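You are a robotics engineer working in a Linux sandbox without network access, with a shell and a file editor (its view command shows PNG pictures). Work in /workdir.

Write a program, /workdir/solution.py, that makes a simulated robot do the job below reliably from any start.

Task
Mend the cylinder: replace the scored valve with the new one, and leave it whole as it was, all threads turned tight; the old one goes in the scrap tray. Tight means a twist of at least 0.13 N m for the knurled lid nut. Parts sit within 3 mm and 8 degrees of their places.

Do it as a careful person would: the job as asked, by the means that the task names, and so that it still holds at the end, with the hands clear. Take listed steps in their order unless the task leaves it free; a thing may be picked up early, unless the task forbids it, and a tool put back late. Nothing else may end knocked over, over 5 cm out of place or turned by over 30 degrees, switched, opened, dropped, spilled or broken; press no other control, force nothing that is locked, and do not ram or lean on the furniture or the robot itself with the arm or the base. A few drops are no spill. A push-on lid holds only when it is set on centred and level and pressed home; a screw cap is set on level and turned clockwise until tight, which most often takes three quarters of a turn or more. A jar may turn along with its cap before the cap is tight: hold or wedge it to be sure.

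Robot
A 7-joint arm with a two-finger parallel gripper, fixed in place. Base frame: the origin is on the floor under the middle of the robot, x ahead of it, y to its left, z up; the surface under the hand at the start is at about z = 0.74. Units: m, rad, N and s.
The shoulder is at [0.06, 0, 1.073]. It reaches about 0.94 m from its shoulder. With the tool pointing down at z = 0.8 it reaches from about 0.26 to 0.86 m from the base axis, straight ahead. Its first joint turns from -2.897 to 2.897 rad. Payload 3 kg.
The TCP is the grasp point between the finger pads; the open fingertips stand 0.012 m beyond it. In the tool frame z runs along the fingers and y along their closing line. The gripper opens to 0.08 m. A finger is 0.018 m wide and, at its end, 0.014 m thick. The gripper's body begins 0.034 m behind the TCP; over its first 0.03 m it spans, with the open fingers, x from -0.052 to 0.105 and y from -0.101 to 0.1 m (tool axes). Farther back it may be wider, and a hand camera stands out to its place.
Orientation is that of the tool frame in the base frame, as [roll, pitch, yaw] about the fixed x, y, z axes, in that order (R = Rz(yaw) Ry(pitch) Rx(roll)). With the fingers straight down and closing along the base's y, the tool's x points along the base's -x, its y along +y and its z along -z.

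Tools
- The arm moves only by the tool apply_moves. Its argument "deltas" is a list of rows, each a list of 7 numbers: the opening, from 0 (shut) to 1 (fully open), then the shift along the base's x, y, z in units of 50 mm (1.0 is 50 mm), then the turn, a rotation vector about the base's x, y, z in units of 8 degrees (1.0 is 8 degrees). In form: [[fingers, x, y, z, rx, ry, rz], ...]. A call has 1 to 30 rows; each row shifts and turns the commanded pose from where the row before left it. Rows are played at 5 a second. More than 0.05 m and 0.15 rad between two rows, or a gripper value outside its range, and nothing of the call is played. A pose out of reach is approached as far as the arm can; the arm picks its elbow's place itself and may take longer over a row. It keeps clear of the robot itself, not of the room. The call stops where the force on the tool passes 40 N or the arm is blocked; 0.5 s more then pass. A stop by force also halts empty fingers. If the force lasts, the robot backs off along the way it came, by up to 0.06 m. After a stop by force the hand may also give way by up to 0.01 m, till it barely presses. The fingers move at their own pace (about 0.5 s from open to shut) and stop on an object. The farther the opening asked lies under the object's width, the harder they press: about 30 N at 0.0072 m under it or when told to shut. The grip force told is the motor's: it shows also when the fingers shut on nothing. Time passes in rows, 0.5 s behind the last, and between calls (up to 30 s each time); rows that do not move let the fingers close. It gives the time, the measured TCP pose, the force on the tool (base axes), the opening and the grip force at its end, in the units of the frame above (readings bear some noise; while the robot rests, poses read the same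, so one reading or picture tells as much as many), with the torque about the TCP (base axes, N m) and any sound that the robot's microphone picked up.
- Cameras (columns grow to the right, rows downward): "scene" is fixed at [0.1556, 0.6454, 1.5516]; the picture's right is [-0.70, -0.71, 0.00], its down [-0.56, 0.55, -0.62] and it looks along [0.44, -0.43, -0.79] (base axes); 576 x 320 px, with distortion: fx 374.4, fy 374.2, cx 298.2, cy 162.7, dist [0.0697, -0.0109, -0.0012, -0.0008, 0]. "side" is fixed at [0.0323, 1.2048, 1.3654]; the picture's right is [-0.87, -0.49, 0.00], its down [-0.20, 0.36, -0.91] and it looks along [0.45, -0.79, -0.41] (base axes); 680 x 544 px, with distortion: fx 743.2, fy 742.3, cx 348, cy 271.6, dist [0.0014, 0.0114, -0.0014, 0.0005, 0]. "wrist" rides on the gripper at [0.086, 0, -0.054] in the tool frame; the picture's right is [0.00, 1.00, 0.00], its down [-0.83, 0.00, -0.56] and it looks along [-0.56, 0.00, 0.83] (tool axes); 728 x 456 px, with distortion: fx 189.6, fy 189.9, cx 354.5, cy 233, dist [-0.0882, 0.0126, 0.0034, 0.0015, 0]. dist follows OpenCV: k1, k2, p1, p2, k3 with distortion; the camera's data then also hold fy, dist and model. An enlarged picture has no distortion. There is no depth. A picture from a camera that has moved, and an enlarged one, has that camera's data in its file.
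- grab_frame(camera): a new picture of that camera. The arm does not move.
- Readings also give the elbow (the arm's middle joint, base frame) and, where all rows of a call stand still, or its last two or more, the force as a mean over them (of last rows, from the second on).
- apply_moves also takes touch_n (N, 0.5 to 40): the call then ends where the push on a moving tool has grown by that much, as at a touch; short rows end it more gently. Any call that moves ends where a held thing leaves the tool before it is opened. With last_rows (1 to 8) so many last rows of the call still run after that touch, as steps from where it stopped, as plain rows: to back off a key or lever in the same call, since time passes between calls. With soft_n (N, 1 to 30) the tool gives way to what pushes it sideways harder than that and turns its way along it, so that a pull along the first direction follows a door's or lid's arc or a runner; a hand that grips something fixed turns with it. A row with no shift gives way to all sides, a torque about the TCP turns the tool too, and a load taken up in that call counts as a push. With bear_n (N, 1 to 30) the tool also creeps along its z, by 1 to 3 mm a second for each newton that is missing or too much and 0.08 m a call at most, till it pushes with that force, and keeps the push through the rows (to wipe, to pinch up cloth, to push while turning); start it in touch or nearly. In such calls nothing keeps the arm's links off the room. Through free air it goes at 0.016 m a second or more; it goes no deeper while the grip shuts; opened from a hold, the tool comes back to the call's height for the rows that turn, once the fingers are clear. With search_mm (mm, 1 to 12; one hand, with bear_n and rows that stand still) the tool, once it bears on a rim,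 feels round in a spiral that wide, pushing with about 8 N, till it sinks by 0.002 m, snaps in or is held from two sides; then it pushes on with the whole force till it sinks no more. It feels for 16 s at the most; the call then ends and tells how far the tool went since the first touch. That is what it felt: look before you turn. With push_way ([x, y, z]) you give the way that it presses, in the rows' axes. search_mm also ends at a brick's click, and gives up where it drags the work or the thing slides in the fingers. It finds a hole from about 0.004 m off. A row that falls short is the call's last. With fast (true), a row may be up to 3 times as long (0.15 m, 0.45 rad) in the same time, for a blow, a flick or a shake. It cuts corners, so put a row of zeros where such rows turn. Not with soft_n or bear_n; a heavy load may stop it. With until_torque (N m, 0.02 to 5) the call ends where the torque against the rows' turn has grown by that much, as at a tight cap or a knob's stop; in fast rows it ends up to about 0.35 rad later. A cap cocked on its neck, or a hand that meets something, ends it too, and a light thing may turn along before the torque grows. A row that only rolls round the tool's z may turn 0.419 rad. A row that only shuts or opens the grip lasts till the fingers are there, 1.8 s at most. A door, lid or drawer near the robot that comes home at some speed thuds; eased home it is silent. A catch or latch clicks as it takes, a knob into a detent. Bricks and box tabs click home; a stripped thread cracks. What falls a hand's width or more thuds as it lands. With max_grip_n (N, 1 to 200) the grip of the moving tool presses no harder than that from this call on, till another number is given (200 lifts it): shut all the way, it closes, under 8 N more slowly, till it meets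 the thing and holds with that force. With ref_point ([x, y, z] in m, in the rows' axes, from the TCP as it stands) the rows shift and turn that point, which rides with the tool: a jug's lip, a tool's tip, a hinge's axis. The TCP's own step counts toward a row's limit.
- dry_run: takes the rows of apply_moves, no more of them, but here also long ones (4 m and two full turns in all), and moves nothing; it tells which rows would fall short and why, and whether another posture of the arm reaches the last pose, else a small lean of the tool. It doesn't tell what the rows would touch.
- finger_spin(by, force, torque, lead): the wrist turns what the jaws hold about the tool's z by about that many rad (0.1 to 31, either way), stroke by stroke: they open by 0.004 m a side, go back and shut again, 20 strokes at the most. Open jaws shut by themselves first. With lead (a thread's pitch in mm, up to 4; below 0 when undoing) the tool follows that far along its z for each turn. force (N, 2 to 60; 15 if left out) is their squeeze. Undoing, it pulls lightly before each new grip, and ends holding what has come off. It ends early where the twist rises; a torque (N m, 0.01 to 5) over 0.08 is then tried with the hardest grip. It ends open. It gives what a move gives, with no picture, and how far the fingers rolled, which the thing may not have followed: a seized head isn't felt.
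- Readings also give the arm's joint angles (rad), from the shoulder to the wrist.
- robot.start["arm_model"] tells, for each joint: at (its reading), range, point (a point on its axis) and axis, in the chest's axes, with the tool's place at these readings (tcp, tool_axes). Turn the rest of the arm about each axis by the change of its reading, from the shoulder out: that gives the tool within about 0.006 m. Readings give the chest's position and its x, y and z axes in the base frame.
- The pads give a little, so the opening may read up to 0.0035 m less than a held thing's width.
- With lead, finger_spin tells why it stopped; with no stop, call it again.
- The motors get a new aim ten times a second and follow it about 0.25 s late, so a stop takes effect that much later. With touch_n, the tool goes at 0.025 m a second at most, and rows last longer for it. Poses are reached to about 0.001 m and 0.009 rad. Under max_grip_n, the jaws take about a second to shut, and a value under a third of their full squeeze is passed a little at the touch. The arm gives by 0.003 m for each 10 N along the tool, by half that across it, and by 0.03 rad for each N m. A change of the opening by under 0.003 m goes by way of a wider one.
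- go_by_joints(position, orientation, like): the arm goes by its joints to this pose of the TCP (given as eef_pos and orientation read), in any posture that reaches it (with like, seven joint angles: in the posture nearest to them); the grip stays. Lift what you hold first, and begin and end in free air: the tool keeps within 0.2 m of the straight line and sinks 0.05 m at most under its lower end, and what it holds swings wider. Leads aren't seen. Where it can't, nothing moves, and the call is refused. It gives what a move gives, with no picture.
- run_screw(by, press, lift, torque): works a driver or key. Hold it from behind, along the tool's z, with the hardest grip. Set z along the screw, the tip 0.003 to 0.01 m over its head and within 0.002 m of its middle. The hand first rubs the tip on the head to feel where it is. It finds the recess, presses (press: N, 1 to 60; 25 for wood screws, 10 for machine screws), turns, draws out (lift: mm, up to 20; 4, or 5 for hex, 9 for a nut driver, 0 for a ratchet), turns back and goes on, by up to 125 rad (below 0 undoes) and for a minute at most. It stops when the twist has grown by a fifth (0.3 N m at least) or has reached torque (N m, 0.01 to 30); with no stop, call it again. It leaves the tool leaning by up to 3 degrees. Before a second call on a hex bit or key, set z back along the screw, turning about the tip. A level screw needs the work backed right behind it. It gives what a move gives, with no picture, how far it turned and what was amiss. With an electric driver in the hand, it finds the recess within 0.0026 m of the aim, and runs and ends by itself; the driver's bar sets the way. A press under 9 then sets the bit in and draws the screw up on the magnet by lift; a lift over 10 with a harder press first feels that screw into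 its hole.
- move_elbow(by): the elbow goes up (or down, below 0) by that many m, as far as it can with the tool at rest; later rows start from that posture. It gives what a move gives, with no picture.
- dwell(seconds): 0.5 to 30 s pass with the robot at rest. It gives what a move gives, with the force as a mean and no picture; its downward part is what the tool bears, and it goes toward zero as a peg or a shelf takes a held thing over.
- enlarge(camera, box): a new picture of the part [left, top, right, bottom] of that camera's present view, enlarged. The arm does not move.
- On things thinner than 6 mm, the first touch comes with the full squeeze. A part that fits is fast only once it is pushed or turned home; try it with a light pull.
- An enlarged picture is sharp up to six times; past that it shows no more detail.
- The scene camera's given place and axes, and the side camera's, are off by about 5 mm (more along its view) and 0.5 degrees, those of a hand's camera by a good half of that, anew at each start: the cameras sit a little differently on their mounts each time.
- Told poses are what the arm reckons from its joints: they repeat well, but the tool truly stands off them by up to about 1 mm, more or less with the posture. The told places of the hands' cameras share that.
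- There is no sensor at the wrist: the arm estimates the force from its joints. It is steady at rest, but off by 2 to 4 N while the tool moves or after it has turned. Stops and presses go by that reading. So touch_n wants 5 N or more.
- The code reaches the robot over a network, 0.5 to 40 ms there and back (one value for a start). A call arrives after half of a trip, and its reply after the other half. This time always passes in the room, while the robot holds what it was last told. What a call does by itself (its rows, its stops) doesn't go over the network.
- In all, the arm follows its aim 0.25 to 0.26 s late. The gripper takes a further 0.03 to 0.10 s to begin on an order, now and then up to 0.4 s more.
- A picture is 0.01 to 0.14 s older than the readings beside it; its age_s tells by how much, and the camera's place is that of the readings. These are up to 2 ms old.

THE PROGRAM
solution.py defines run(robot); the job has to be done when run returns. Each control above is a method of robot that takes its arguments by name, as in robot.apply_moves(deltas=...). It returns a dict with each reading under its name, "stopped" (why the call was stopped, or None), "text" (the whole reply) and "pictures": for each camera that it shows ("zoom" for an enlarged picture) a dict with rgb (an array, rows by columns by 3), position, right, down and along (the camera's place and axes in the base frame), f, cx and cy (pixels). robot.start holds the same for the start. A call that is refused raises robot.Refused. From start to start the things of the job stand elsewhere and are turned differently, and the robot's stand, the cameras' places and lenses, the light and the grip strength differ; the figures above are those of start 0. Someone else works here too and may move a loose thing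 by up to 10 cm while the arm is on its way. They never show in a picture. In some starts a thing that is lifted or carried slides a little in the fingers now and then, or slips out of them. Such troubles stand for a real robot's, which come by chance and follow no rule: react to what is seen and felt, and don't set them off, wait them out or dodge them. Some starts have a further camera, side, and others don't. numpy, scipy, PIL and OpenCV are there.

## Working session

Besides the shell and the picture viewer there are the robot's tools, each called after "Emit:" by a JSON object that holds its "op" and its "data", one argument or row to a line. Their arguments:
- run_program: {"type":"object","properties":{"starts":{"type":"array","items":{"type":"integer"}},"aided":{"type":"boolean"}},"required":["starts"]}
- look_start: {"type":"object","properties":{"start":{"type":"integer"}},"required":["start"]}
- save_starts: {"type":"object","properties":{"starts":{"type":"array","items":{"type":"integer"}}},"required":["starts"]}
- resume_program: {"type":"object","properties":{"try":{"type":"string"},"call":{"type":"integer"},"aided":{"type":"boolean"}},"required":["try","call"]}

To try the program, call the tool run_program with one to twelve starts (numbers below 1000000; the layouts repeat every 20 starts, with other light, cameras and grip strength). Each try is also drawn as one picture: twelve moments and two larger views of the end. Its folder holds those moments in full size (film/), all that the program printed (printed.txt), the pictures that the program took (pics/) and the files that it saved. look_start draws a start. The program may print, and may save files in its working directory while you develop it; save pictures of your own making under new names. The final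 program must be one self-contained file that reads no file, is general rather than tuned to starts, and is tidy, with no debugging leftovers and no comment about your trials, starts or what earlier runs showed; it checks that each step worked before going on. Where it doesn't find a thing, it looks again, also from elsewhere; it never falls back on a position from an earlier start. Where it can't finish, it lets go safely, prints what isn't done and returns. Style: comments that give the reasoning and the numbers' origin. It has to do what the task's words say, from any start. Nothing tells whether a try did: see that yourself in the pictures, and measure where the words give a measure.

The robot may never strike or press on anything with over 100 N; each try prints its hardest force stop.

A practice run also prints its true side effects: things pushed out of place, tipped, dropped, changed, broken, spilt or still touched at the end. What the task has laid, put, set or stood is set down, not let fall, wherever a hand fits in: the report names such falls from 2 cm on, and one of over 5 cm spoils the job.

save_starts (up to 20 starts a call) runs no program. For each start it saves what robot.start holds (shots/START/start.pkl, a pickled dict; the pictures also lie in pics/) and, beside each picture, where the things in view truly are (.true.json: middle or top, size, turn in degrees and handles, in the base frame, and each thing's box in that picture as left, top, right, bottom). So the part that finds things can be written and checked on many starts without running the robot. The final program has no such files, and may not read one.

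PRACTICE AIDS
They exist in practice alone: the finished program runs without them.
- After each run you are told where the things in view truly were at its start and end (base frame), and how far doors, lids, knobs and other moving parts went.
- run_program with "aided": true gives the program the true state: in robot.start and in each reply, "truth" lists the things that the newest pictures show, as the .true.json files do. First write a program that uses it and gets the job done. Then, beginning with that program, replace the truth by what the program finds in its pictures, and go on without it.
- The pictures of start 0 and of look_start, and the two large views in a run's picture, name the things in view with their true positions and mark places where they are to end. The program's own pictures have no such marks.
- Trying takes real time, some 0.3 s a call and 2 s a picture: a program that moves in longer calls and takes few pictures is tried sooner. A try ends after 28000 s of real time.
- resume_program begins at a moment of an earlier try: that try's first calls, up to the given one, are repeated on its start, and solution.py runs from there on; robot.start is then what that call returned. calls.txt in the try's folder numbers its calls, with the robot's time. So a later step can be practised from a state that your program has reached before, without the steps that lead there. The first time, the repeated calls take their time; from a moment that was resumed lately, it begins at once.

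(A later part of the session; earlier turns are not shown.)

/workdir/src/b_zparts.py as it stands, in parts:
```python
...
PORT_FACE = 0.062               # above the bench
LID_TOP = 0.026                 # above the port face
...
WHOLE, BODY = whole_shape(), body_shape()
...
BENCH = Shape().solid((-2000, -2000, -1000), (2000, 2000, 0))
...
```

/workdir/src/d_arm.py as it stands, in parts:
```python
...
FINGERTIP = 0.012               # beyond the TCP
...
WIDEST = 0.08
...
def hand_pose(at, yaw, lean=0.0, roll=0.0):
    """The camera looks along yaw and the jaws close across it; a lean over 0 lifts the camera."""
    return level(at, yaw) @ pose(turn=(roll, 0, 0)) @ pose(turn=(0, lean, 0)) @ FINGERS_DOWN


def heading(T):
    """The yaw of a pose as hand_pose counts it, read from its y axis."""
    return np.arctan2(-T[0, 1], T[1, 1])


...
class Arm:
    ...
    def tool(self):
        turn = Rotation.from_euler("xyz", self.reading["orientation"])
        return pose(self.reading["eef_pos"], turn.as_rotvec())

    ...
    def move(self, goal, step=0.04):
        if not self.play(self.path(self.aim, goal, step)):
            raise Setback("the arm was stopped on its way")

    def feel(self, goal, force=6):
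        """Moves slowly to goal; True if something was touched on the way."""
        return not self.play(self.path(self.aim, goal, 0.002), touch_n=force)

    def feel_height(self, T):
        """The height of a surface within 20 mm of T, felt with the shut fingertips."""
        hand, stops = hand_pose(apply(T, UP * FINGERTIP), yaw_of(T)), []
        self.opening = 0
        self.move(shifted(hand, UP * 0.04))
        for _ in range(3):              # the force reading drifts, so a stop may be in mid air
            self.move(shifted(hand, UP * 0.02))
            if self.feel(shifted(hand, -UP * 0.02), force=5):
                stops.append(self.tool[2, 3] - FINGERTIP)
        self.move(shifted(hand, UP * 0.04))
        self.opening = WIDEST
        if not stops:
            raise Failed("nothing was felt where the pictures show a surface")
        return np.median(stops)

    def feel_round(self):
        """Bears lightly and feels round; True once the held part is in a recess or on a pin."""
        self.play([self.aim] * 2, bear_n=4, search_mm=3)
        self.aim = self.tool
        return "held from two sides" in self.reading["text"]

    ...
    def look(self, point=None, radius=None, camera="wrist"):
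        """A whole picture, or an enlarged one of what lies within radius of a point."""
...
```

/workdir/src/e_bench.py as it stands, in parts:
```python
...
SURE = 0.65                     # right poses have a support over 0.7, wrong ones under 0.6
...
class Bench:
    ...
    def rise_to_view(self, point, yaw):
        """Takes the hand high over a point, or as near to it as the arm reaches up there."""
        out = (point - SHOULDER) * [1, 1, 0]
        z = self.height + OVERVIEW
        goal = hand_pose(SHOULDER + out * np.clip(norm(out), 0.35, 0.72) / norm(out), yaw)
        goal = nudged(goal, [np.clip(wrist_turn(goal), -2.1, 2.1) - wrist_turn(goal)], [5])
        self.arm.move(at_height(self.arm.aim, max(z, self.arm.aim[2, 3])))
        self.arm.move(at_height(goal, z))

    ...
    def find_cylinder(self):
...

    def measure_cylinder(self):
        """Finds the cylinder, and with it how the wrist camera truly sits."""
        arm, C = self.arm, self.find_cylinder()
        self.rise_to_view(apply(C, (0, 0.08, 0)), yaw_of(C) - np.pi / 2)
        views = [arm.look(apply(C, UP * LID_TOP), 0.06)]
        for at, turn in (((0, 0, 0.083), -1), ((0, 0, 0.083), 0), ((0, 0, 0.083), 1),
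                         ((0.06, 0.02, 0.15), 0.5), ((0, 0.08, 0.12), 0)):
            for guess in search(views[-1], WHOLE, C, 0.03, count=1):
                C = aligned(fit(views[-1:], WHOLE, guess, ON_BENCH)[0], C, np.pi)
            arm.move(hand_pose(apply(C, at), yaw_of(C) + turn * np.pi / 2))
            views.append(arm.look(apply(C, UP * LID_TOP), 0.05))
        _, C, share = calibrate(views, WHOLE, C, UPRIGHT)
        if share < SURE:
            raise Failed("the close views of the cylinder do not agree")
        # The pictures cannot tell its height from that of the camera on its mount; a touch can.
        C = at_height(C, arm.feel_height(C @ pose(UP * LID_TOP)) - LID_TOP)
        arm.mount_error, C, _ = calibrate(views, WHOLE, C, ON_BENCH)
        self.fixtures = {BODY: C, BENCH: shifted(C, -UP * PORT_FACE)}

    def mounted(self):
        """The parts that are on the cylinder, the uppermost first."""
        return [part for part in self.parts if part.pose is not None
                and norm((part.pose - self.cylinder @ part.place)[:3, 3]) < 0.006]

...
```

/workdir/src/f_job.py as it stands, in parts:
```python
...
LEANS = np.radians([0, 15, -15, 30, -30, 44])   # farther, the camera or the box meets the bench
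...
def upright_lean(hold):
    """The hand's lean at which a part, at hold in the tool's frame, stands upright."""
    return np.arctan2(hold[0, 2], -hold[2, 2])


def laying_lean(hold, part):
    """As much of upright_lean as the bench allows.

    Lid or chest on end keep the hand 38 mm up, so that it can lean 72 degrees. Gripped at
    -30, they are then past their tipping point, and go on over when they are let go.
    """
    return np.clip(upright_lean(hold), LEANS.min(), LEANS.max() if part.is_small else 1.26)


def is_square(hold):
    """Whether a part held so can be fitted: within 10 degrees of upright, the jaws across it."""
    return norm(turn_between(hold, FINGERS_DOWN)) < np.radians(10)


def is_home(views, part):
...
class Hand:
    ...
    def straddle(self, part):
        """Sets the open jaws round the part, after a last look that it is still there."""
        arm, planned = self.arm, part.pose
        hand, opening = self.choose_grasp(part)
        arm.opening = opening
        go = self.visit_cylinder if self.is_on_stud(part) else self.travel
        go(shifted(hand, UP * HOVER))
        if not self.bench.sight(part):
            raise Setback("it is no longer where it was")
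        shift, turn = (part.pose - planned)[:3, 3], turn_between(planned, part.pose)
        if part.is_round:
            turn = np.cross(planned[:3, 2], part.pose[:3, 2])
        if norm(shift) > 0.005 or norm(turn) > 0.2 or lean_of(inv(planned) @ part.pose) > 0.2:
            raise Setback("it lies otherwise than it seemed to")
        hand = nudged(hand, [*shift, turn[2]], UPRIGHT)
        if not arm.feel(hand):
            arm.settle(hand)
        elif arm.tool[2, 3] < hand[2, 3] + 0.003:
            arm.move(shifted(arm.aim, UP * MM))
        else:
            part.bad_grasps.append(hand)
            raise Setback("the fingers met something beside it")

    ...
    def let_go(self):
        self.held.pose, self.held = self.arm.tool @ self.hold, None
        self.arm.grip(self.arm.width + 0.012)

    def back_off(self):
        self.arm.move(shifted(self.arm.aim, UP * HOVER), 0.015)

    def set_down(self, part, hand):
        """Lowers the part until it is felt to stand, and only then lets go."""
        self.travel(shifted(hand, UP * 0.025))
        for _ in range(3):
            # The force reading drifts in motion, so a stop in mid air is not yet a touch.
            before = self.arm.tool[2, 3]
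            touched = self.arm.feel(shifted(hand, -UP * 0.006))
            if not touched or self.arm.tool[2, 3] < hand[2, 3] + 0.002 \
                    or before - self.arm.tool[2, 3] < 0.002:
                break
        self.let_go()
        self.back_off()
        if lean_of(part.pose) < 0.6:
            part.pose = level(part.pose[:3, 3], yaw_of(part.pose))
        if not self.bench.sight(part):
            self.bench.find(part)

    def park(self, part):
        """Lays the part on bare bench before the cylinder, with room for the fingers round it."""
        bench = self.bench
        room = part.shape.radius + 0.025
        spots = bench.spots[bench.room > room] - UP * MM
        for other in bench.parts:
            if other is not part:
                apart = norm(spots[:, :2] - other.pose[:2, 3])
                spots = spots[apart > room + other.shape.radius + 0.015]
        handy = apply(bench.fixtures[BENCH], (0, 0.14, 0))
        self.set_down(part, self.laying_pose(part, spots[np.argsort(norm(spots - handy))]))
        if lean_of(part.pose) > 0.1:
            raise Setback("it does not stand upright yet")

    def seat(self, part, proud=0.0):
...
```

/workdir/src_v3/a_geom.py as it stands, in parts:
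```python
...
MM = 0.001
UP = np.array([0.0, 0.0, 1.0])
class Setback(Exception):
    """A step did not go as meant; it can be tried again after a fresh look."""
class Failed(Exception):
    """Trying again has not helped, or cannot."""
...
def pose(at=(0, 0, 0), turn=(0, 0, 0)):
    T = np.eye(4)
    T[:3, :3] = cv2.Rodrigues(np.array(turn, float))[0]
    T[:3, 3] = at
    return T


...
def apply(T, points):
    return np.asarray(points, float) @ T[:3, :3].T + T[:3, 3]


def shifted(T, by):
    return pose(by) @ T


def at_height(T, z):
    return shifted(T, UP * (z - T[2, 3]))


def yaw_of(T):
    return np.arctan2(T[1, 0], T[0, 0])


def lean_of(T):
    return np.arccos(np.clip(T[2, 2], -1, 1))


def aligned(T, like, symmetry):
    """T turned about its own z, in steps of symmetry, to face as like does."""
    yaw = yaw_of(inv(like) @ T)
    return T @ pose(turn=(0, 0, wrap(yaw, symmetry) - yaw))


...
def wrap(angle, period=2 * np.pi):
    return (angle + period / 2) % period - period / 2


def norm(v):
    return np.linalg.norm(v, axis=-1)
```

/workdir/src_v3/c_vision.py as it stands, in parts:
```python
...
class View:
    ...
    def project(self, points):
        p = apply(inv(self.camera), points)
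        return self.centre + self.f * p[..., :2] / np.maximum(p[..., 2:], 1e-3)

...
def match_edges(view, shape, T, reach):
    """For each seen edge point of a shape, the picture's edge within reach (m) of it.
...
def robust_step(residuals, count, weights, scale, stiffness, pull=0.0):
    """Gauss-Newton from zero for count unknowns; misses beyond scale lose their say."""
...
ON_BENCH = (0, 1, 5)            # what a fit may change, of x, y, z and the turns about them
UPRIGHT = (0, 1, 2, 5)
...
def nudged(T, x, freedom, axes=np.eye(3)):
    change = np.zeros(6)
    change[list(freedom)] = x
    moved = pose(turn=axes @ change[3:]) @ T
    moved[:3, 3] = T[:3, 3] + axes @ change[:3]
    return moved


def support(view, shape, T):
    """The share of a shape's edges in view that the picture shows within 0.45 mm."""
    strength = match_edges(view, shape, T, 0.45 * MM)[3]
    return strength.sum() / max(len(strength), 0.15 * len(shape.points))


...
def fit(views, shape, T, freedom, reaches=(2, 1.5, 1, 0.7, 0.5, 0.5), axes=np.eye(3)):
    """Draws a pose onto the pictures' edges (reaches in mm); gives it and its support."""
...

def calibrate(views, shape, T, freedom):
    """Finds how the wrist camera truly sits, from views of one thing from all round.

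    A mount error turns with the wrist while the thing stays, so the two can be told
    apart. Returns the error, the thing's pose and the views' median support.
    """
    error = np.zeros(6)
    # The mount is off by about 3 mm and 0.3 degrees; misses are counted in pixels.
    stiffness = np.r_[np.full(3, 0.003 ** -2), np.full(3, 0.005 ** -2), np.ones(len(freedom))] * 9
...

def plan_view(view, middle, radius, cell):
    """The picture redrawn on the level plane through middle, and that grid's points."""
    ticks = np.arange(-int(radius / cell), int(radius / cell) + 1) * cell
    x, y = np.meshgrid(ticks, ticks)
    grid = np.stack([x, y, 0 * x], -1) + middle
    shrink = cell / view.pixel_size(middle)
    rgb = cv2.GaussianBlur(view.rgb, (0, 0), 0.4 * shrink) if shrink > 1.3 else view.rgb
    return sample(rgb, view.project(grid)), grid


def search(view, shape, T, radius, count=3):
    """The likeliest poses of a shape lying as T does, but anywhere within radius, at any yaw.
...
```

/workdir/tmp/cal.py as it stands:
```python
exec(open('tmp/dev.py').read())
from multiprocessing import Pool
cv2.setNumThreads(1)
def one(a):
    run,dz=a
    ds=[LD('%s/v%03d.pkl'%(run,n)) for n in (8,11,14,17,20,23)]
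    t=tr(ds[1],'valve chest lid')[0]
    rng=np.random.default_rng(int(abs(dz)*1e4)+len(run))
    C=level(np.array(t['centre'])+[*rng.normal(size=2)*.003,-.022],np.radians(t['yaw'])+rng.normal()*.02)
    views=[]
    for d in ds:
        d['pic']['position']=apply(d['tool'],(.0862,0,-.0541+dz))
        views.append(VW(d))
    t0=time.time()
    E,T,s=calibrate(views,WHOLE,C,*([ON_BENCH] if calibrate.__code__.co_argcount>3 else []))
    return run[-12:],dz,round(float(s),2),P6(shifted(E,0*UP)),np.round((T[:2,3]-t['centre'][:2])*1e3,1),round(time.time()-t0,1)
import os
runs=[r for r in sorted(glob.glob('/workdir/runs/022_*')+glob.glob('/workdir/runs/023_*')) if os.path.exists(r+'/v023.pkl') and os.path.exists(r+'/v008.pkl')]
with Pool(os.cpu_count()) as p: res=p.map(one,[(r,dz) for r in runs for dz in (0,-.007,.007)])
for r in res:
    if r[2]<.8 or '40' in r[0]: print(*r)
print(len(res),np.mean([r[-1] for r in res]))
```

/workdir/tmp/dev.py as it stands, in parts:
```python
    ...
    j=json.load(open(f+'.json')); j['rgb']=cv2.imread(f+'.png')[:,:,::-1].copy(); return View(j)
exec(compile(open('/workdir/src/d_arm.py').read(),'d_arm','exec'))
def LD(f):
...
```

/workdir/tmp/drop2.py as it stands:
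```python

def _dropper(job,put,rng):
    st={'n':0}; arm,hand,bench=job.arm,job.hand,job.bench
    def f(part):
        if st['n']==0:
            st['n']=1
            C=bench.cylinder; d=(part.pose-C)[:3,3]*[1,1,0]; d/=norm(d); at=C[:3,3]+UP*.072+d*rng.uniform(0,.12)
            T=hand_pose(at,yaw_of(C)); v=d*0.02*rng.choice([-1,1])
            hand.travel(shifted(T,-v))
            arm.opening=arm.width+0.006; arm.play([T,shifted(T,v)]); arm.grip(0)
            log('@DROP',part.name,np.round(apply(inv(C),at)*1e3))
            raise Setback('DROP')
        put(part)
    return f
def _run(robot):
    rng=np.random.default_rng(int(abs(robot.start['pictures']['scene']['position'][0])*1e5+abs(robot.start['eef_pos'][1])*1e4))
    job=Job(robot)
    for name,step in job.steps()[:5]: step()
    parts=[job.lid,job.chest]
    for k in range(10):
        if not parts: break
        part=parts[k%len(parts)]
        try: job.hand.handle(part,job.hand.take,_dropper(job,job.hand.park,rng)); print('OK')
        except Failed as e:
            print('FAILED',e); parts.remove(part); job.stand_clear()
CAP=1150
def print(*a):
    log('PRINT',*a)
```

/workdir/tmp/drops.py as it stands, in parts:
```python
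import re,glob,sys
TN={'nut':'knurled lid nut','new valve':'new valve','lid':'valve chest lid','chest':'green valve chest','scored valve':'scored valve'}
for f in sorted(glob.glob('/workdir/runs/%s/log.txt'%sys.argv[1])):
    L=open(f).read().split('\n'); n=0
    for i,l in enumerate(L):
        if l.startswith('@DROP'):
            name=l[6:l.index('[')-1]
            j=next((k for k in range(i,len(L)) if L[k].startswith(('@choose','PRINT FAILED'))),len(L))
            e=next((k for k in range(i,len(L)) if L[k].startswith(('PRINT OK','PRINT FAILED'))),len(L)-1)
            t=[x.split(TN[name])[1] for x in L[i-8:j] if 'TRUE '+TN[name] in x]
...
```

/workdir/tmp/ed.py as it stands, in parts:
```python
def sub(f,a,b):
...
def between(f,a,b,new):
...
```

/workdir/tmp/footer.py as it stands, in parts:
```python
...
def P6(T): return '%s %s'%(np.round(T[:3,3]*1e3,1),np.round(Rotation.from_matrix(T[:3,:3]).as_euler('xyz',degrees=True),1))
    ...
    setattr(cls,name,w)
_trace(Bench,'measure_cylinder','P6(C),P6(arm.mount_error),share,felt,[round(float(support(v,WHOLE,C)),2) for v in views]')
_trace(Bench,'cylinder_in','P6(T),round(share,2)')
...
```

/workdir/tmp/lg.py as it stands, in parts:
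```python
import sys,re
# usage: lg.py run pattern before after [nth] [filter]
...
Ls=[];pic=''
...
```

```bash
cd /workdir && cat > tmp/e.py <<'E'
def rep(f,a,b,new):
    s=open(f).read(); i=s.index(a); j=s.index(b,i); open(f,'w').write(s[:i]+new+s[j:])
rep('src/c_vision.py','def calibrate(','def plan_view','''def locate(view, shape, T):
    """The best upright fit within 25 mm of T, and 16 mm of its height; and its support."""
    guesses = [guess for z in np.linspace(-0.016, 0.016, 9)
               for guess in search(view, shape, shifted(T, UP * z), 0.025, count=2)]
    return max((fit([view], shape, guess, UPRIGHT) for guess in [T, *guesses]), key=by_support)


def calibrate(views, shape, T):
    """Finds how the wrist camera truly sits, from views all round a thing of known height.

    A mount error turns with the wrist while the thing stays, so the two can be told
    apart. Returns the error, the thing's pose and the views' median support.
    """
    error = np.zeros(6)
    # The mount is off by about 3 mm and 0.3 degrees; misses are counted in pixels.
    stiffness = np.repeat([0.003 ** -2, 0.005 ** -2, 1], 3) * 9

    def mount(e):
        for view in views:
            view.camera = view.told @ pose(e[:3], e[3:])

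    # The first matches come from each view's own fit, which absorbs the mount error.
    mount(error)
    own = [locate(view, shape, T)[0] for view in views]
    for reach in (0.6, 0.8, 0.5, 0.4, 0.4):
        matches = [match_edges(view, shape, S, reach * MM) for view, S in zip(views, own)]

        def misses(x):
            mount(error + x[:6])
            moved = nudged(T, x[6:], ON_BENCH)
            return np.concatenate([np.sum((view.project(apply(moved, p)) - q) * n, 1)
                                   for view, (p, n, q, _) in zip(views, matches)])

        x = robust_step(misses, len(stiffness), np.concatenate([m[3] for m in matches]),
                        1.5 if own[0] is T else 100, stiffness, np.r_[error, 0, 0, 0])
        error, T = error + x[:6], nudged(T, x[6:], ON_BENCH)
        mount(error)
        own = [T] * len(views)
    return pose(error[:3], error[3:]), T, np.median([support(view, shape, T) for view in views])


''')
rep('src/d_arm.py','    def feel_height','    def feel_round','''    def lower(self, goal, expected=-np.inf, force=6):
        """Feels down to goal; True if something was touched on the way.

        The force reading drifts in motion and may stop the hand in mid air, so a stop above
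        the expected height counts only if the hand then gets no farther.
        """
        for _ in range(5):
            before = self.tool[2, 3]
            touched = self.feel(goal, force)
            if not touched or not expected < self.tool[2, 3] < before - 0.0015:
                break
        return touched

    def feel_height(self, T):
        """The height of a surface within 20 mm of T, felt with the shut fingertips."""
        hand = hand_pose(apply(T, UP * FINGERTIP), yaw_of(T))
        self.opening = 0
        for height in (0.04, 0.02):
            self.move(shifted(hand, UP * height))
        touched = self.lower(shifted(hand, -UP * 0.02), force=5)
        height = self.tool[2, 3] - FINGERTIP
        self.move(shifted(hand, UP * 0.04))
        self.opening = WIDEST
        return height if touched else None

''')
rep('src/e_bench.py','    def measure_cylinder','    def mounted','''    def circle_cylinder(self, C, twist):
        """Close views from all round the cylinder, and its pose as the last of them shows it."""
        self.rise_to_view(apply(C, (0, 0.08, 0)), yaw_of(C) - np.pi / 2)
        views = [self.arm.look(apply(C, UP * LID_TOP), 0.06)]
        for at, turn in (((0, 0, 0.083), -1), ((0, 0, 0.083), 0), ((0, 0, 0.083), 1),
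                         ((0.06, 0.02, 0.15), 0.5), ((0, 0.08, 0.12), 0)):
            seen, share = locate(views[-1], WHOLE, C)
            C = aligned(seen, C, np.pi) if share > 0.5 else C
            self.arm.move(hand_pose(apply(C, at), yaw_of(C) + turn * np.pi / 2 + twist))
            views.append(self.arm.look(apply(C, UP * LID_TOP), 0.05))
        return views, C

    def measure_cylinder(self):
        """Finds the cylinder, and with it how the wrist camera truly sits."""
        for twist in (0, -0.3, -0.6):       # glare depends on the side that it is seen from
            views, C = self.circle_cylinder(self.find_cylinder(), twist)
            # Pictures cannot tell its height from that of the camera on its mount; a touch can.
            if (top := self.arm.feel_height(C @ pose(UP * LID_TOP))) is not None:
                error, C, share = calibrate(views, WHOLE, at_height(C, top - LID_TOP))
                if share > SURE:
                    self.arm.mount_error = error
                    self.fixtures = {BODY: C, BENCH: shifted(C, -UP * PORT_FACE)}
                    return
        raise Failed("the close views of the cylinder do not agree")

''')
rep('src/f_job.py','''        for _ in range(3):
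            # The force reading drifts in motion, so a stop in mid''','        self.let_go()\n        self.back_off()','''        self.arm.lower(shifted(hand, -UP * 0.006), hand[2, 3] + 0.002)
''')
s=open('src/f_job.py').read()
s=s.replace("        if not arm.feel(hand):\n","        if not arm.lower(hand, hand[2, 3] + 0.003):\n")
open('src/f_job.py','w').write(s)
s=open('tmp/footer.py').read()
s=s.replace("P6(C),P6(arm.mount_error),share,felt,","P6(C),P6(error),share,twist,")
open('tmp/footer.py','w').write(s)
E
python tmp/e.py; sed -i 's/(0,-.007,.007)/(-.007,.007)/' tmp/cal.py; time python tmp/cal.py
```

```text
/022_start24 -0.007 0.1 [  2.6 -10.8  -9.2] [-0.2  0.   0. ] [-11.2   3.2] 4.1
/022_start24 0.007 0.74 [ 2.9  5.5 -4.6] [-0.  -0.4 -0.4] [-0.2  0.3] 4.3
/022_start40 -0.007 0.1 [ -3.7  -1.3 -11.9] [ 0.5 -0.1  0.2] [-2.6  6.4] 4.0
/022_start40 0.007 0.3 [ -3.3   6.6 -20.4] [-0.  -0.5  0.1] [ 1.3 -1.1] 3.9
/022_start41 -0.007 0.13 [3.1 8.  0.9] [0.1 0.1 0.1] [11.4  3.5] 3.9
/022_start42 -0.007 0.11 [ -3.6  -2.5 -18.2] [ 0.3 -0.3 -0.3] [-6.2  3.9] 4.2
/022_start42 0.007 0.18 [ 11.8  14.1 -13.8] [ 0.   0.6 -0. ] [-3.9  4.5] 4.1
/022_start43 0.007 0.29 [ -4.    6.3 -11.4] [-0.3 -0.4 -0.4] [ 1.  -1.3] 4.1
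/022_start45 -0.007 0.2 [ -7.6   6.6 -29.4] [-0.4  0.  -0.6] [ 6.8 -8.3] 4.0
/022_start45 0.007 0.17 [ -6.4   6.3 -18. ] [-0.4  0.2  0.2] [ 2.2 -3.5] 3.9
/022_start46 -0.007 0.2 [ -7.    8.1 -28.6] [-0.2 -0.1 -0.6] [  1.3 -11.8] 4.1
/022_start47 -0.007 0.16 [  0.8   2.1 -43.9] [ 0.3  0.  -0.3] [-3.2  4.4] 4.1
/022_start47 0.007 0.36 [  1.2   5.1 -12.8] [-0.4 -0.4 -0.2] [-0.  -0.6] 4.1
/022_start48 -0.007 0.17 [ -6.6   7.7 -22.3] [-0.2 -0.6 -0.8] [ 7.8 -6.6] 4.1
/022_start48 0.007 0.41 [-0.5  5.6 -6.8] [ 0.  -0.5  0.2] [-0.8 -0.4] 4.1
/022_start50 -0.007 0.19 [ -7.1   6.7 -34.3] [-0.1 -0.4  0.5] [ 7.  -8.1] 3.8
/022_start50 0.007 0.12 [  6.3  -6.  -41. ] [ 0.1  0.1 -0.3] [-15.8   8.1] 3.8
/022_start51 -0.007 0.14 [ -3.8  -0.4 -23.4] [ 0.3 -0.3 -0.8] [-3.1 -6. ] 3.9
/022_start51 0.007 0.07 [  5.8  -5.  -39.1] [ 0.1  0.3 -0.1] [-16.1   7.5] 3.8
/023_start10 0.007 0.34 [ 1.6  4.9 -8.5] [-0.5 -0.3  0.8] [-0.1 -0.3] 3.8
/023_start40 -0.007 0.15 [ -3.9   1.6 -22.2] [ 0.3 -0.2  0.2] [0.5 1. ] 4.0
/023_start40 0.007 0.21 [ -9.1   8.9 -27.9] [ 0.3 -0.1 -0.2] [ 0.9 -1.6] 3.9
48 3.972916666666667
real	1m38.924s
user	3m12.504s
sys	0m0.712s
```

```bash
cd /workdir && python tmp/drops.py '023*' | cut -c1-330
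```

```text
1 0 lid 46 [' 0.495 0.443 0.744 -129.0 180'] ['ise than it seemed to.', 'PRINT OK']
1 1 chest 21 [' 0.503 0.398 0.749 -111.0 180'] ['not stand upright yet.', 't something beside it.', 'PRINT OK']
1 2 lid 111 [' 0.508 0.485 0.744 -90.0 0'] ['PRINT OK']
1 3 chest 2 [' 0.615 0.305 0.767 -2.0 90'] ['hest is not to be seen']
1 4 lid 87 [' 0.509 0.446 0.744 -87.0 0'] ['PRINT OK']
1 5 lid 86 [' 0.493 0.436 0.744 85.0 180'] ['PRINT CAP']
10 0 lid 52 [' 0.477 0.333 0.744 -86.0 180'] ['as stopped on its way.', 'PRINT OK']
10 1 lid 8 [' 0.724 0.465 0.75 4.0 166'] ['as stopped on its way.', 'as stopped on its way.', 'as stopped on its way.', 'as stopped on its way.', 'PRINT CAP']
11 0 lid 32 [' 0.568 0.378 0.75 -106.0 166'] ['PRINT OK']
11 1 chest 28 [' 0.616 0.348 0.749 -92.0 180'] ['as stopped on its way.', 'as stopped on its way.', 'as stopped on its way.', 'as stopped on its way.', 'as stopped on its way.', 'as stopped on its way.', 'as stopped on its way.', 'as stopped on its way.', 'as stopped on its way.', 'as stopped on its way.', 'as stopped on its way
2 0 lid 110 [' 0.498 0.457 0.744 -90.0 0'] ['PRINT OK']
2 1 chest 18 [' 0.605 0.395 0.811 -90.0 0'] ['PRINT OK']
2 2 lid 83 [' 0.518 0.446 0.744 -89.0 0'] ['PRINT OK']
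2 3 chest 47 [' 0.516 0.377 0.758 -128.0 168'] ['t something beside it.', 't something beside it.', 't something beside it.', 'as stopped on its way.', 'PRINT OK']
3 0 chest 55 [' 0.393 0.302 0.752 -95.0 6'] ['PRINT OK']
3 1 lid 95 [' 0.512 0.399 0.744 -83.0 0'] ['PRINT OK']
3 2 chest 36 [' 0.438 0.372 0.758 -79.0 160'] ['ed out of the fingers.', 'PRINT OK']
3 3 lid 35 [' 0.509 0.333 0.744 79.0 180'] ['ed out of the fingers.', 'PRINT OK']
3 4 chest 39 [' 0.498 0.296 0.749 91.0 180'] ['PRINT OK']
3 5 lid 54 [' 0.502 0.393 0.744 -115.0 180'] ['PRINT CAP']
5 0 lid 10 [' 0.531 0.343 0.744 -123.0 180'] ['PRINT OK']
5 1 chest 12 [' 0.49 0.26 0.749 -42.0 180'] ['PRINT OK']
5 2 lid 66 [' 0.585 0.347 0.754 90.0 23'] ['not stand upright yet.', 'not stand upright yet.', 'not stand upright yet.', 'not stand upright yet.', 'not stand upright yet.', 'not stand upright yet.', 'not stand upright yet.', 'not stand upright yet.', 'PRINT OK']
5 3 chest 14 [' 0.527 0.282 0.749 98.0 0'] ['t something beside it.', 'PRINT OK']
5 4 lid 66 [' 0.516 0.315 0.744 -75.0 180'] ['PRINT CAP']
6 0 lid 118 [' 0.495 -0.231 0.744 -140.0 0'] ['PRINT OK']
6 1 chest 80 [' 0.526 -0.086 0.754 -153.0 168'] ['hest is not to be seen']
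6 2 lid 63 [' 0.501 -0.221 0.744 30.0 0'] ['t something beside it.', 'ed out of the fingers.', 'PRINT OK']
6 3 lid 87 [' 0.494 -0.238 0.744 45.0 0'] ['PRINT OK']
6 4 lid 40 [' 0.513 -0.186 0.744 -122.0 180'] ['PRINT CAP']
7 0 lid 55 [' 0.538 0.346 0.744 -106.0 180'] ['PRINT OK']
7 1 chest 38 [' 0.529 0.296 0.757 -103.0 163'] ['as stopped on its way.', 'PRINT OK']
7 2 lid 84 [' 0.593 0.336 0.757 89.0 29'] ['PRINT OK']
7 3 chest 12 [' 0.777 0.172 0.749 -171.0 180'] ['as stopped on its way.', 'as stopped on its way.', 'as stopped on its way.', 'as stopped on its way.', 'as stopped on its way.', 'as stopped on its way.', 'as stopped on its way.', 'as stopped on its way.', 'as stopped on its way.', 'as stopped on its way.', 'as stopped on its way
7 4 lid 66 [' 0.485 0.308 0.751 -122.0 165'] ['as stopped on its way.', 'as stopped on its way.', 'as stopped on its way.', 'as stopped on its way.', 'as stopped on its way.', 'as stopped on its way.', 'as stopped on its way.', 'as stopped on its way.', 'as stopped on its way.', 'as stopped on its way.', 'as stopped on its way.'
8 0 lid 56 [' 0.605 0.362 0.744 -101.0 180'] ['PRINT OK']
8 1 chest 99 [' 0.618 0.264 0.749 -90.0 0'] ['PRINT OK']
8 2 lid 64 [' 0.624 0.388 0.752 90.0 18'] ['PRINT OK']
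8 3 chest 27 [' 0.597 0.317 0.749 -112.0 180'] ['PRINT OK']
9 0 lid 65 [' 0.575 0.338 0.752 -90.0 19'] ['PRINT OK']
9 1 chest 84 [' 0.464 0.264 0.756 -108.0 169'] ['PRINT OK']
9 2 lid 79 [' 0.564 0.34 0.744 100.0 0'] ['PRINT OK']
9 3 chest 25 [' 0.524 0.26 0.749 111.0 180'] ['as stopped on its way.', 'PRINT OK']
9 4 lid 91 [' 0.545 0.358 0.753 88.0 20'] ['PRINT OK']
9 5 chest 95 [' 0.596 0.229 0.759 121.0 23'] ['PRINT OK']
9 6 lid 70 [' 0.584 0.331 0.755 -78.0 19'] ['PRINT OK']
9 7 chest 9 [' 0.559 0.277 0.749 82.0 180'] ['PRINT CAP']
```

```bash
cd /workdir && cat > tmp/e.py <<'E'
exec(open('tmp/ed.py').read())
sub('src/c_vision.py','''    return max((fit([view], shape, guess, UPRIGHT) for guess in [T, *guesses]), key=by_support)
''','''    best, share = max((fit([view], shape, start, UPRIGHT) for start in [T, *guesses]),
                      key=by_support)
    return aligned(best, T, shape.symmetry), share
''')
sub('src/e_bench.py','C = aligned(seen, C, np.pi) if share > 0.5 else C','C = seen if share > 0.5 else C')
E
cat tmp/ed.py; python tmp/e.py; time python tmp/cal.py
```

```text
def sub(f,a,b):
    f='/workdir/'+f; s=open(f).read(); assert s.count(a)==1,(f,a,s.count(a)); open(f,'w').write(s.replace(a,b))
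def between(f,a,b,new):
    f='/workdir/'+f; s=open(f).read(); i=s.index(a); j=s.index(b,i) if b else len(s); open(f,'w').write(s[:i]+new+s[j:])
/022_start40 -0.007 0.81 [-2.5 -1.6 -0.8] [ 0.1 -0.2  0.1] [ 0.6 -0.1] 4.0
/022_start40 0.007 0.81 [ -2.5   6.2 -12.4] [ 0.1 -0.2  0.1] [ 0.6 -0.1] 3.9
/023_start40 -0.007 0.83 [-2.5 -1.6 -0.9] [ 0.1 -0.2  0.1] [ 0.6 -0.1] 4.1
/023_start40 0.007 0.83 [ -2.5   6.2 -12.5] [ 0.1 -0.2  0.1] [ 0.6 -0. ] 4.1
48 4.052083333333333
real	1m39.424s
user	3m16.149s
sys	0m0.675s
```

```bash
cd /workdir && for a in "10 1" "10 2" "11 1" "11 2" "7 1" "7 2" "9 1"; do set -- $a; echo "=== $a"; grep -v TRUE runs/023_start$1/log.txt | grep -B4 "stopped on its way" | awk -v n=$2 '/^--/{k++} k==n-1' | cut -c1-330; done
```

```text
=== 10 1
#203 PIC _run>f>park>set_down>sight>recognise>look>look
@recognise lid [477. 265. 780.] 0
#204 _run>f>park>set_down>find>overviews>rise_to_view>move  t 507.9 [ 464.2  265.1 1043.2] [-3.133, -1.26, -0.012] F [0.2, 1.1, -1.7] Tz -0.1 w 0.0658 0.1 q7 -0.651 
#205 _run>f>park>set_down>find>overviews>rise_to_view>move  t 511.3 [ 462.   265.9 1041.8] [3.124, -1.194, 0.186] F [-0.4, -0.5, -1.7] Tz 0.04 w 0.0658 0.1 q7 -1.22 ['the forearm leant on something, up to 36 N', 'stops so far: 1', 'stopped in row 4: the arm was blocked (forearm on something outside); the commanded pose is now th
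PRINT The lid: the arm was stopped on its way.
=== 10 2
--
#559 PIC _run>recover>find>recognise>look>look
@recognise lid [602. 396. 813.] 0
#560 _run>recover>find>overviews>rise_to_view>move  t 797.4 [ 584.2  374.4 1040.2] [-3.14, 0.004, 0.0] F [0.6, 0.9, -0.9] Tz -0.19 w 0.08 0.1 q7 -1.897 ['stops so far: 1']
#561 _run>recover>find>overviews>rise_to_view>move  t 799.6 [ 567.7  428.1 1040.7] [-3.137, 0.004, -0.993] F [1.3, -0.4, -0.5] Tz -0.08 w 0.08 0.0 q7 -0.876 ['out of reach, approached as far as the arm can: row 8 (row 8: joint 1 at its end (1 is at the shoulder); short', 'stops so far: 1']
PRINT The lid: the arm was stopped on its way.
=== 11 1
#263 PIC _run>f>park>set_down>sight>recognise>look>look
@recognise chest [576. 266. 768.] 0
#264 _run>f>park>set_down>find>overviews>rise_to_view>move  t 599.8 [ 565.   265.7 1045. ] [3.138, -1.257, 0.0] F [0.3, -0.4, -0.5] Tz 0.16 w 0.0801 0.1 q7 -0.644 
#265 _run>f>park>set_down>find>overviews>rise_to_view>move  t 605.0 [ 548.8  266.5 1044. ] [3.133, -0.771, 1.23] F [-1.5, 0.3, 0.3] Tz 0.13 w 0.0801 0.2 q7 -1.178 ['out of reach, approached as far as the arm can: row 13 (row 13: joint 5, 6 at its end (1 is at the shoulder); ']
PRINT The chest: the arm was stopped on its way.
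=== 11 2
--
#270 PIC _run>recover>sight>recognise>look>look
@recognise chest [576. 266. 768.] 0
#271 _run>recover>find>overviews>rise_to_view>move  t 609.3 [ 548.9  266.6 1044.2] [3.133, -0.771, 1.229] F [-1.6, -0.1, -0.1] Tz 0.2 w 0.0801 0.0 q7 -1.175 
#272 _run>recover>find>overviews>rise_to_view>move  t 610.1 [ 548.   267.2 1043.1] [3.133, -0.771, 1.237] F [-2.0, 0.0, 1.9] Tz 0.11 w 0.0801 0.1 q7 -1.182 ['out of reach, approached as far as the arm can: row 1 (row 1: joint 5, 6 at its end (1 is at the shoulder); sh']
PRINT The chest: the arm was stopped on its way.
=== 7 1
#286 PIC _run>f>park>set_down>sight>recognise>look>look
@recognise chest [526. 168. 768.] 0
#287 _run>f>park>set_down>find>overviews>rise_to_view>move  t 626.1 [ 507.   167.8 1045.6] [3.128, -1.257, 0.011] F [-0.6, -0.2, -0.7] Tz -0.23 w 0.0801 0.0 q7 -0.578 
#288 _run>f>park>set_down>find>overviews>rise_to_view>move  t 629.1 [ 506.6  168.3 1044.6] [3.126, -1.229, 0.075] F [-0.2, 0.4, -1.6] Tz -0.25 w 0.0801 0.0 q7 -1.395 ['the forearm leant on something, up to 24 N', 'stops so far: 1', 'stopped in row 2: the arm was blocked; the commanded pose is now the measured one']
PRINT The chest: the arm was stopped on its way.
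=== 7 2
--
#424 PIC _run>f>park>set_down>sight>recognise>look>look
@recognise chest [526. 169. 784.] 0
#425 _run>f>park>set_down>find>overviews>rise_to_view>move  t 830.8 [ 518.8  168.9 1040. ] [3.138, -1.257, 0.007] F [-2.8, 2.0, -0.2] Tz -0.47 w 0.066 0.1 q7 -0.03 ['stops so far: 1']
#426 _run>f>park>set_down>find>overviews>rise_to_view>move  t 831.9 [ 517.1  171.9 1038.7] [3.124, -1.185, 0.194] F [-2.9, 1.1, -0.3] Tz -0.12 w 0.066 0.2 q7 -0.002 ['out of reach, approached as far as the arm can: row 3 (row 3: joint 1, 5 at its end (1 is at the shoulder); sh', 'stops so far: 1']
PRINT The chest: the arm was stopped on its way.
=== 9 1
#362 PIC _run>f>park>set_down>sight>recognise>look>look
@recognise chest [517. 155. 783.] 0
#363 _run>f>park>set_down>find>overviews>rise_to_view>move  t 732.1 [ 507.5  155.1 1049.3] [-3.14, -1.255, 0.003] F [0.5, -1.6, -0.7] Tz 0.03 w 0.0659 0.2 q7 -0.668 
#364 _run>f>park>set_down>find>overviews>rise_to_view>move  t 735.3 [ 507.3  155.5 1048.9] [3.128, -1.255, 0.017] F [0.1, -0.1, -0.5] Tz -0.1 w 0.0659 0.1 q7 -1.323 ['the forearm leant on something, up to 33 N', 'stops so far: 1', 'stopped in row 1: the arm was blocked; the commanded pose is now the measured one']
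PRINT The chest: the arm was stopped on its way.
```

```bash
cd /workdir && grep -n "TRUE green valve chest\|@DROP\|PRINT" runs/023_start6/log.txt | sed -n 12,40p | cut -c1-150; python tmp/lg.py 023_start5 "not stand upright" 22 30 | cut -c1-200
```

```text
307:      TRUE green valve chest 0.581 -0.011 0.868 -135.0 0
309:      TRUE green valve chest 0.596 -0.194 0.869 -135.0 0
312:      TRUE green valve chest 0.595 -0.194 0.869 -135.0 0
314:      TRUE green valve chest 0.526 -0.09 0.755 -154.0 174
317:      TRUE green valve chest 0.526 -0.086 0.754 -153.0 168
319:@DROP chest [52. 62. 72.]
320:PRINT The chest: DROP.
346:      TRUE green valve chest 0.526 -0.087 0.795 -153.0 168
349:      TRUE green valve chest 0.526 -0.087 0.794 -153.0 168
354:      TRUE green valve chest 0.525 -0.086 0.871 -153.0 168
356:      TRUE green valve chest 0.581 -0.012 0.895 135.0 66
358:      TRUE green valve chest 0.581 -0.012 0.83 135.0 66
360:      TRUE green valve chest 0.581 -0.012 0.798 135.0 66
362:      TRUE green valve chest 0.58 -0.013 0.791 135.0 78
364:      TRUE green valve chest 0.581 -0.013 0.827 135.0 78
366:      TRUE green valve chest 0.58 -0.013 0.826 135.0 78
370:      TRUE green valve chest 0.58 -0.012 1.057 135.0 78
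372:      TRUE green valve chest 0.069 0.113 0.149 140.0 180
655:PRINT FAILED the chest is not to be seen
689:@DROP lid [-37.  52.  72.]
690:PRINT The lid: DROP.
713:PRINT The lid: the fingers met something beside it.
745:PRINT The lid: it slipped out of the fingers.
795:PRINT OK
812:PRINT The lid: it slipped out of the fingers.
843:@DROP lid [-51.  71.  72.]
844:PRINT The lid: DROP.
892:PRINT OK
915:PRINT The lid: it slipped out of the fingers.
== 023_start5
 TRUE valve chest lid 0.585 0.347 0.754 90.0 23
@DROP lid [40. 53. 72.]
PRINT The lid: DROP.
#283@rec lid [619. 323. 865.] 0
#289@rec lid [587. 347. 743.] (1.0 243 [585.2 347.6 754.5] [-22.2 -1.3 90.3])
@choose_grasp lid 1.16 [585.2 347.6 769.1] [1.3 -15. -0.] 0.08
#295@rec lid [585. 348. 754.] (0.86 274 [583.8 347. 755.2] [-22.2 -1.3 90.9])
 TRUE valve chest lid 0.586 0.347 0.775 90.0 23
#301@check_hold lid 0.94 [3.2 -0. 15.3] [8.2 1.8 -89.3] 0.16
 TRUE valve chest lid 0.585 0.347 0.856 90.0 23
 TRUE valve chest lid 0.48 0.397 0.858 179.0 2
 TRUE valve chest lid 0.479 0.396 0.77 179.0 2
#306 _run>f>park>set_down>feel 6} t 648.2 [479.1 402.2 773.5] [3.136 -0.143 -1.583] F [0.9 -1.3 -2.8] Tz 0.03 w 0.0756 26.7 q7 -0.478 [stopped in row 10: 
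 TRUE valve chest lid 0.479 0.396 0.76 179.0 10
 TRUE nut 0.474 0.38 0.749 -66.0 90
#307 _run>f>park>set_down>feel 6} t 649.2 [478.9 402.3 773.3] [3.138 -0.143 -1.583] F [-0.8 -0.5 -1.7] Tz 0.04 w 0.0756 26.8 q7 -0.476 [stopped in row 3: 
 TRUE nut 0.474 0.379 0.749 -65.0 90
 TRUE valve chest lid 0.477 0.399 0.755 -180.0 25
 TRUE nut 0.473 0.379 0.749 40.0 88
 TRUE nut 0.473 0.379 0.749 47.0 88
#311@rec lid [479. 397. 759.] 0
#317@rec lid [480. 399. 743.] (0.89 237 [477.2 399.4 754.6] [24.9 0.2 -180.])
PRINT The lid: it does not stand upright yet.
#322@rec lid [477. 399. 755.] (0.87 318 [476.8 399.4 755.5] [24.9 0.2 -180.])
@choose_grasp lid 0.91 [476.8 399.4 768.1] [-0.2 30. 89.9] 0.08
#328@rec lid [477. 399. 756.] (0.94 328 [476.9 399.3 755.5] [24.9 0.2 180.])
 TRUE nut 0.473 0.379 0.749 108.0 90
 TRUE valve chest lid 0.477 0.399 0.775 -180.0 25
 TRUE nut 0.472 0.38 0.749 115.0 90
 TRUE valve chest lid 0.477 0.399 0.776 -180.0 25
#337@check_hold lid 0.93 [-6.3 -0. 10.8] [5. 0. -90.] 0.0
 TRUE valve chest lid 0.477 0.398 0.859 -180.0 25
 TRUE valve chest lid 0.478 0.394 0.861 180.0 0
 TRUE valve chest lid 0.479 0.394 0.77 180.0 0
#342 _run>f>park>set_down>feel 6} t 689.9 [478.4 389.2 774.3] [3.14 -0.084 -1.574] F [1.5 -1.5 1.5] Tz 0.1 w 0.0756 27.2 q7 -0.471 [stopped in row 6: 
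 TRUE valve chest lid 0.479 0.394 0.762 180.0 0
#343 _run>f>park>set_down>feel 6} t 691.1 [478.3 389.2 774.4] [3.14 -0.085 -1.573] F [0.9 0.8 -2.1] Tz 0.01 w 0.0756 27.2 q7 -0.471 [stopped in row 3: 
 TRUE valve chest lid 0.476 0.398 0.756 -177.0 27
 TRUE nut 0.472 0.38 0.749 110.0 89
 TRUE valve chest lid 0.476 0.398 0.756 -178.0 27
 TRUE nut 0.471 0.381 0.749 113.0 90
#347@rec lid [478. 395. 763.] 0
#353@rec lid [479. 399. 743.] 0
#355@rec lid [644. 292. 809.] 0
#357@rec lid [629. 310. 805.] 0
#359@rec lid [481. 401. 743.] 0
#361@rec lid [455. 240. 743.] 0
#363@rec lid [517. 160. 758.] 0
#365@rec lid [644. 295. 813.] 0
#367@rec lid [600. 349. 744.] 0
#369@rec lid [456. 71. 761.] 0
#371@rec lid [481. 366. 743.] 0
#373@rec lid [600. 237. 745.] 0
```

```bash
cd /workdir && cat > tmp/e.py <<'E'
exec(open('tmp/ed.py').read())
sub('src/e_bench.py','''        self.arm.move(at_height(self.arm.aim, max(z, self.arm.aim[2, 3])))
''','''        here = hand_pose(self.arm.aim[:3, 3], heading(self.arm.aim))
        self.arm.move(at_height(here, max(z, here[2, 3])))
''')
between('src/f_job.py','def laying_lean','def is_square','''def laying_lean(hold, part):
    """As much of upright_lean as the bench allows.

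    Lid or chest on end keep the hand 38 mm up, so that it can lean 72 degrees. Gripped at
    -30, they are then past their tipping point, and go on over when they are let go.
    Held by their ends they would stay standing, so then they are laid flat, either way up.
    """
    lean = upright_lean(hold)
    if not part.is_small and abs(hold[1, 0]) > 0.5:
        lean = wrap(lean, np.pi)
    return np.clip(lean, LEANS.min(), LEANS.max() if part.is_small else np.radians(72))


''')
sub('src/f_job.py','''        if lean_of(part.pose) > 0.1:
            raise Setback("it does not stand upright yet")''','''        if lean_of(part.pose) > 0.1:
            bench.room[norm(bench.spots - part.pose[:3, 3]) < part.shape.radius] = 0
            raise Setback("it does not stand upright yet")''')
sub('tmp/drop2.py','arm.opening=arm.width+0.006','arm.opening=min(arm.width+0.006,WIDEST)')
E
python tmp/e.py; tmp/build.sh tmp/footer.py; awk 'length>100{print FILENAME": "FNR": "length}' src/*.py
```

```text
1662 solution.py
src/e_bench.py: 217: 101
src/e_bench.py: 219: 101
src/e_bench.py: 259: 103
```

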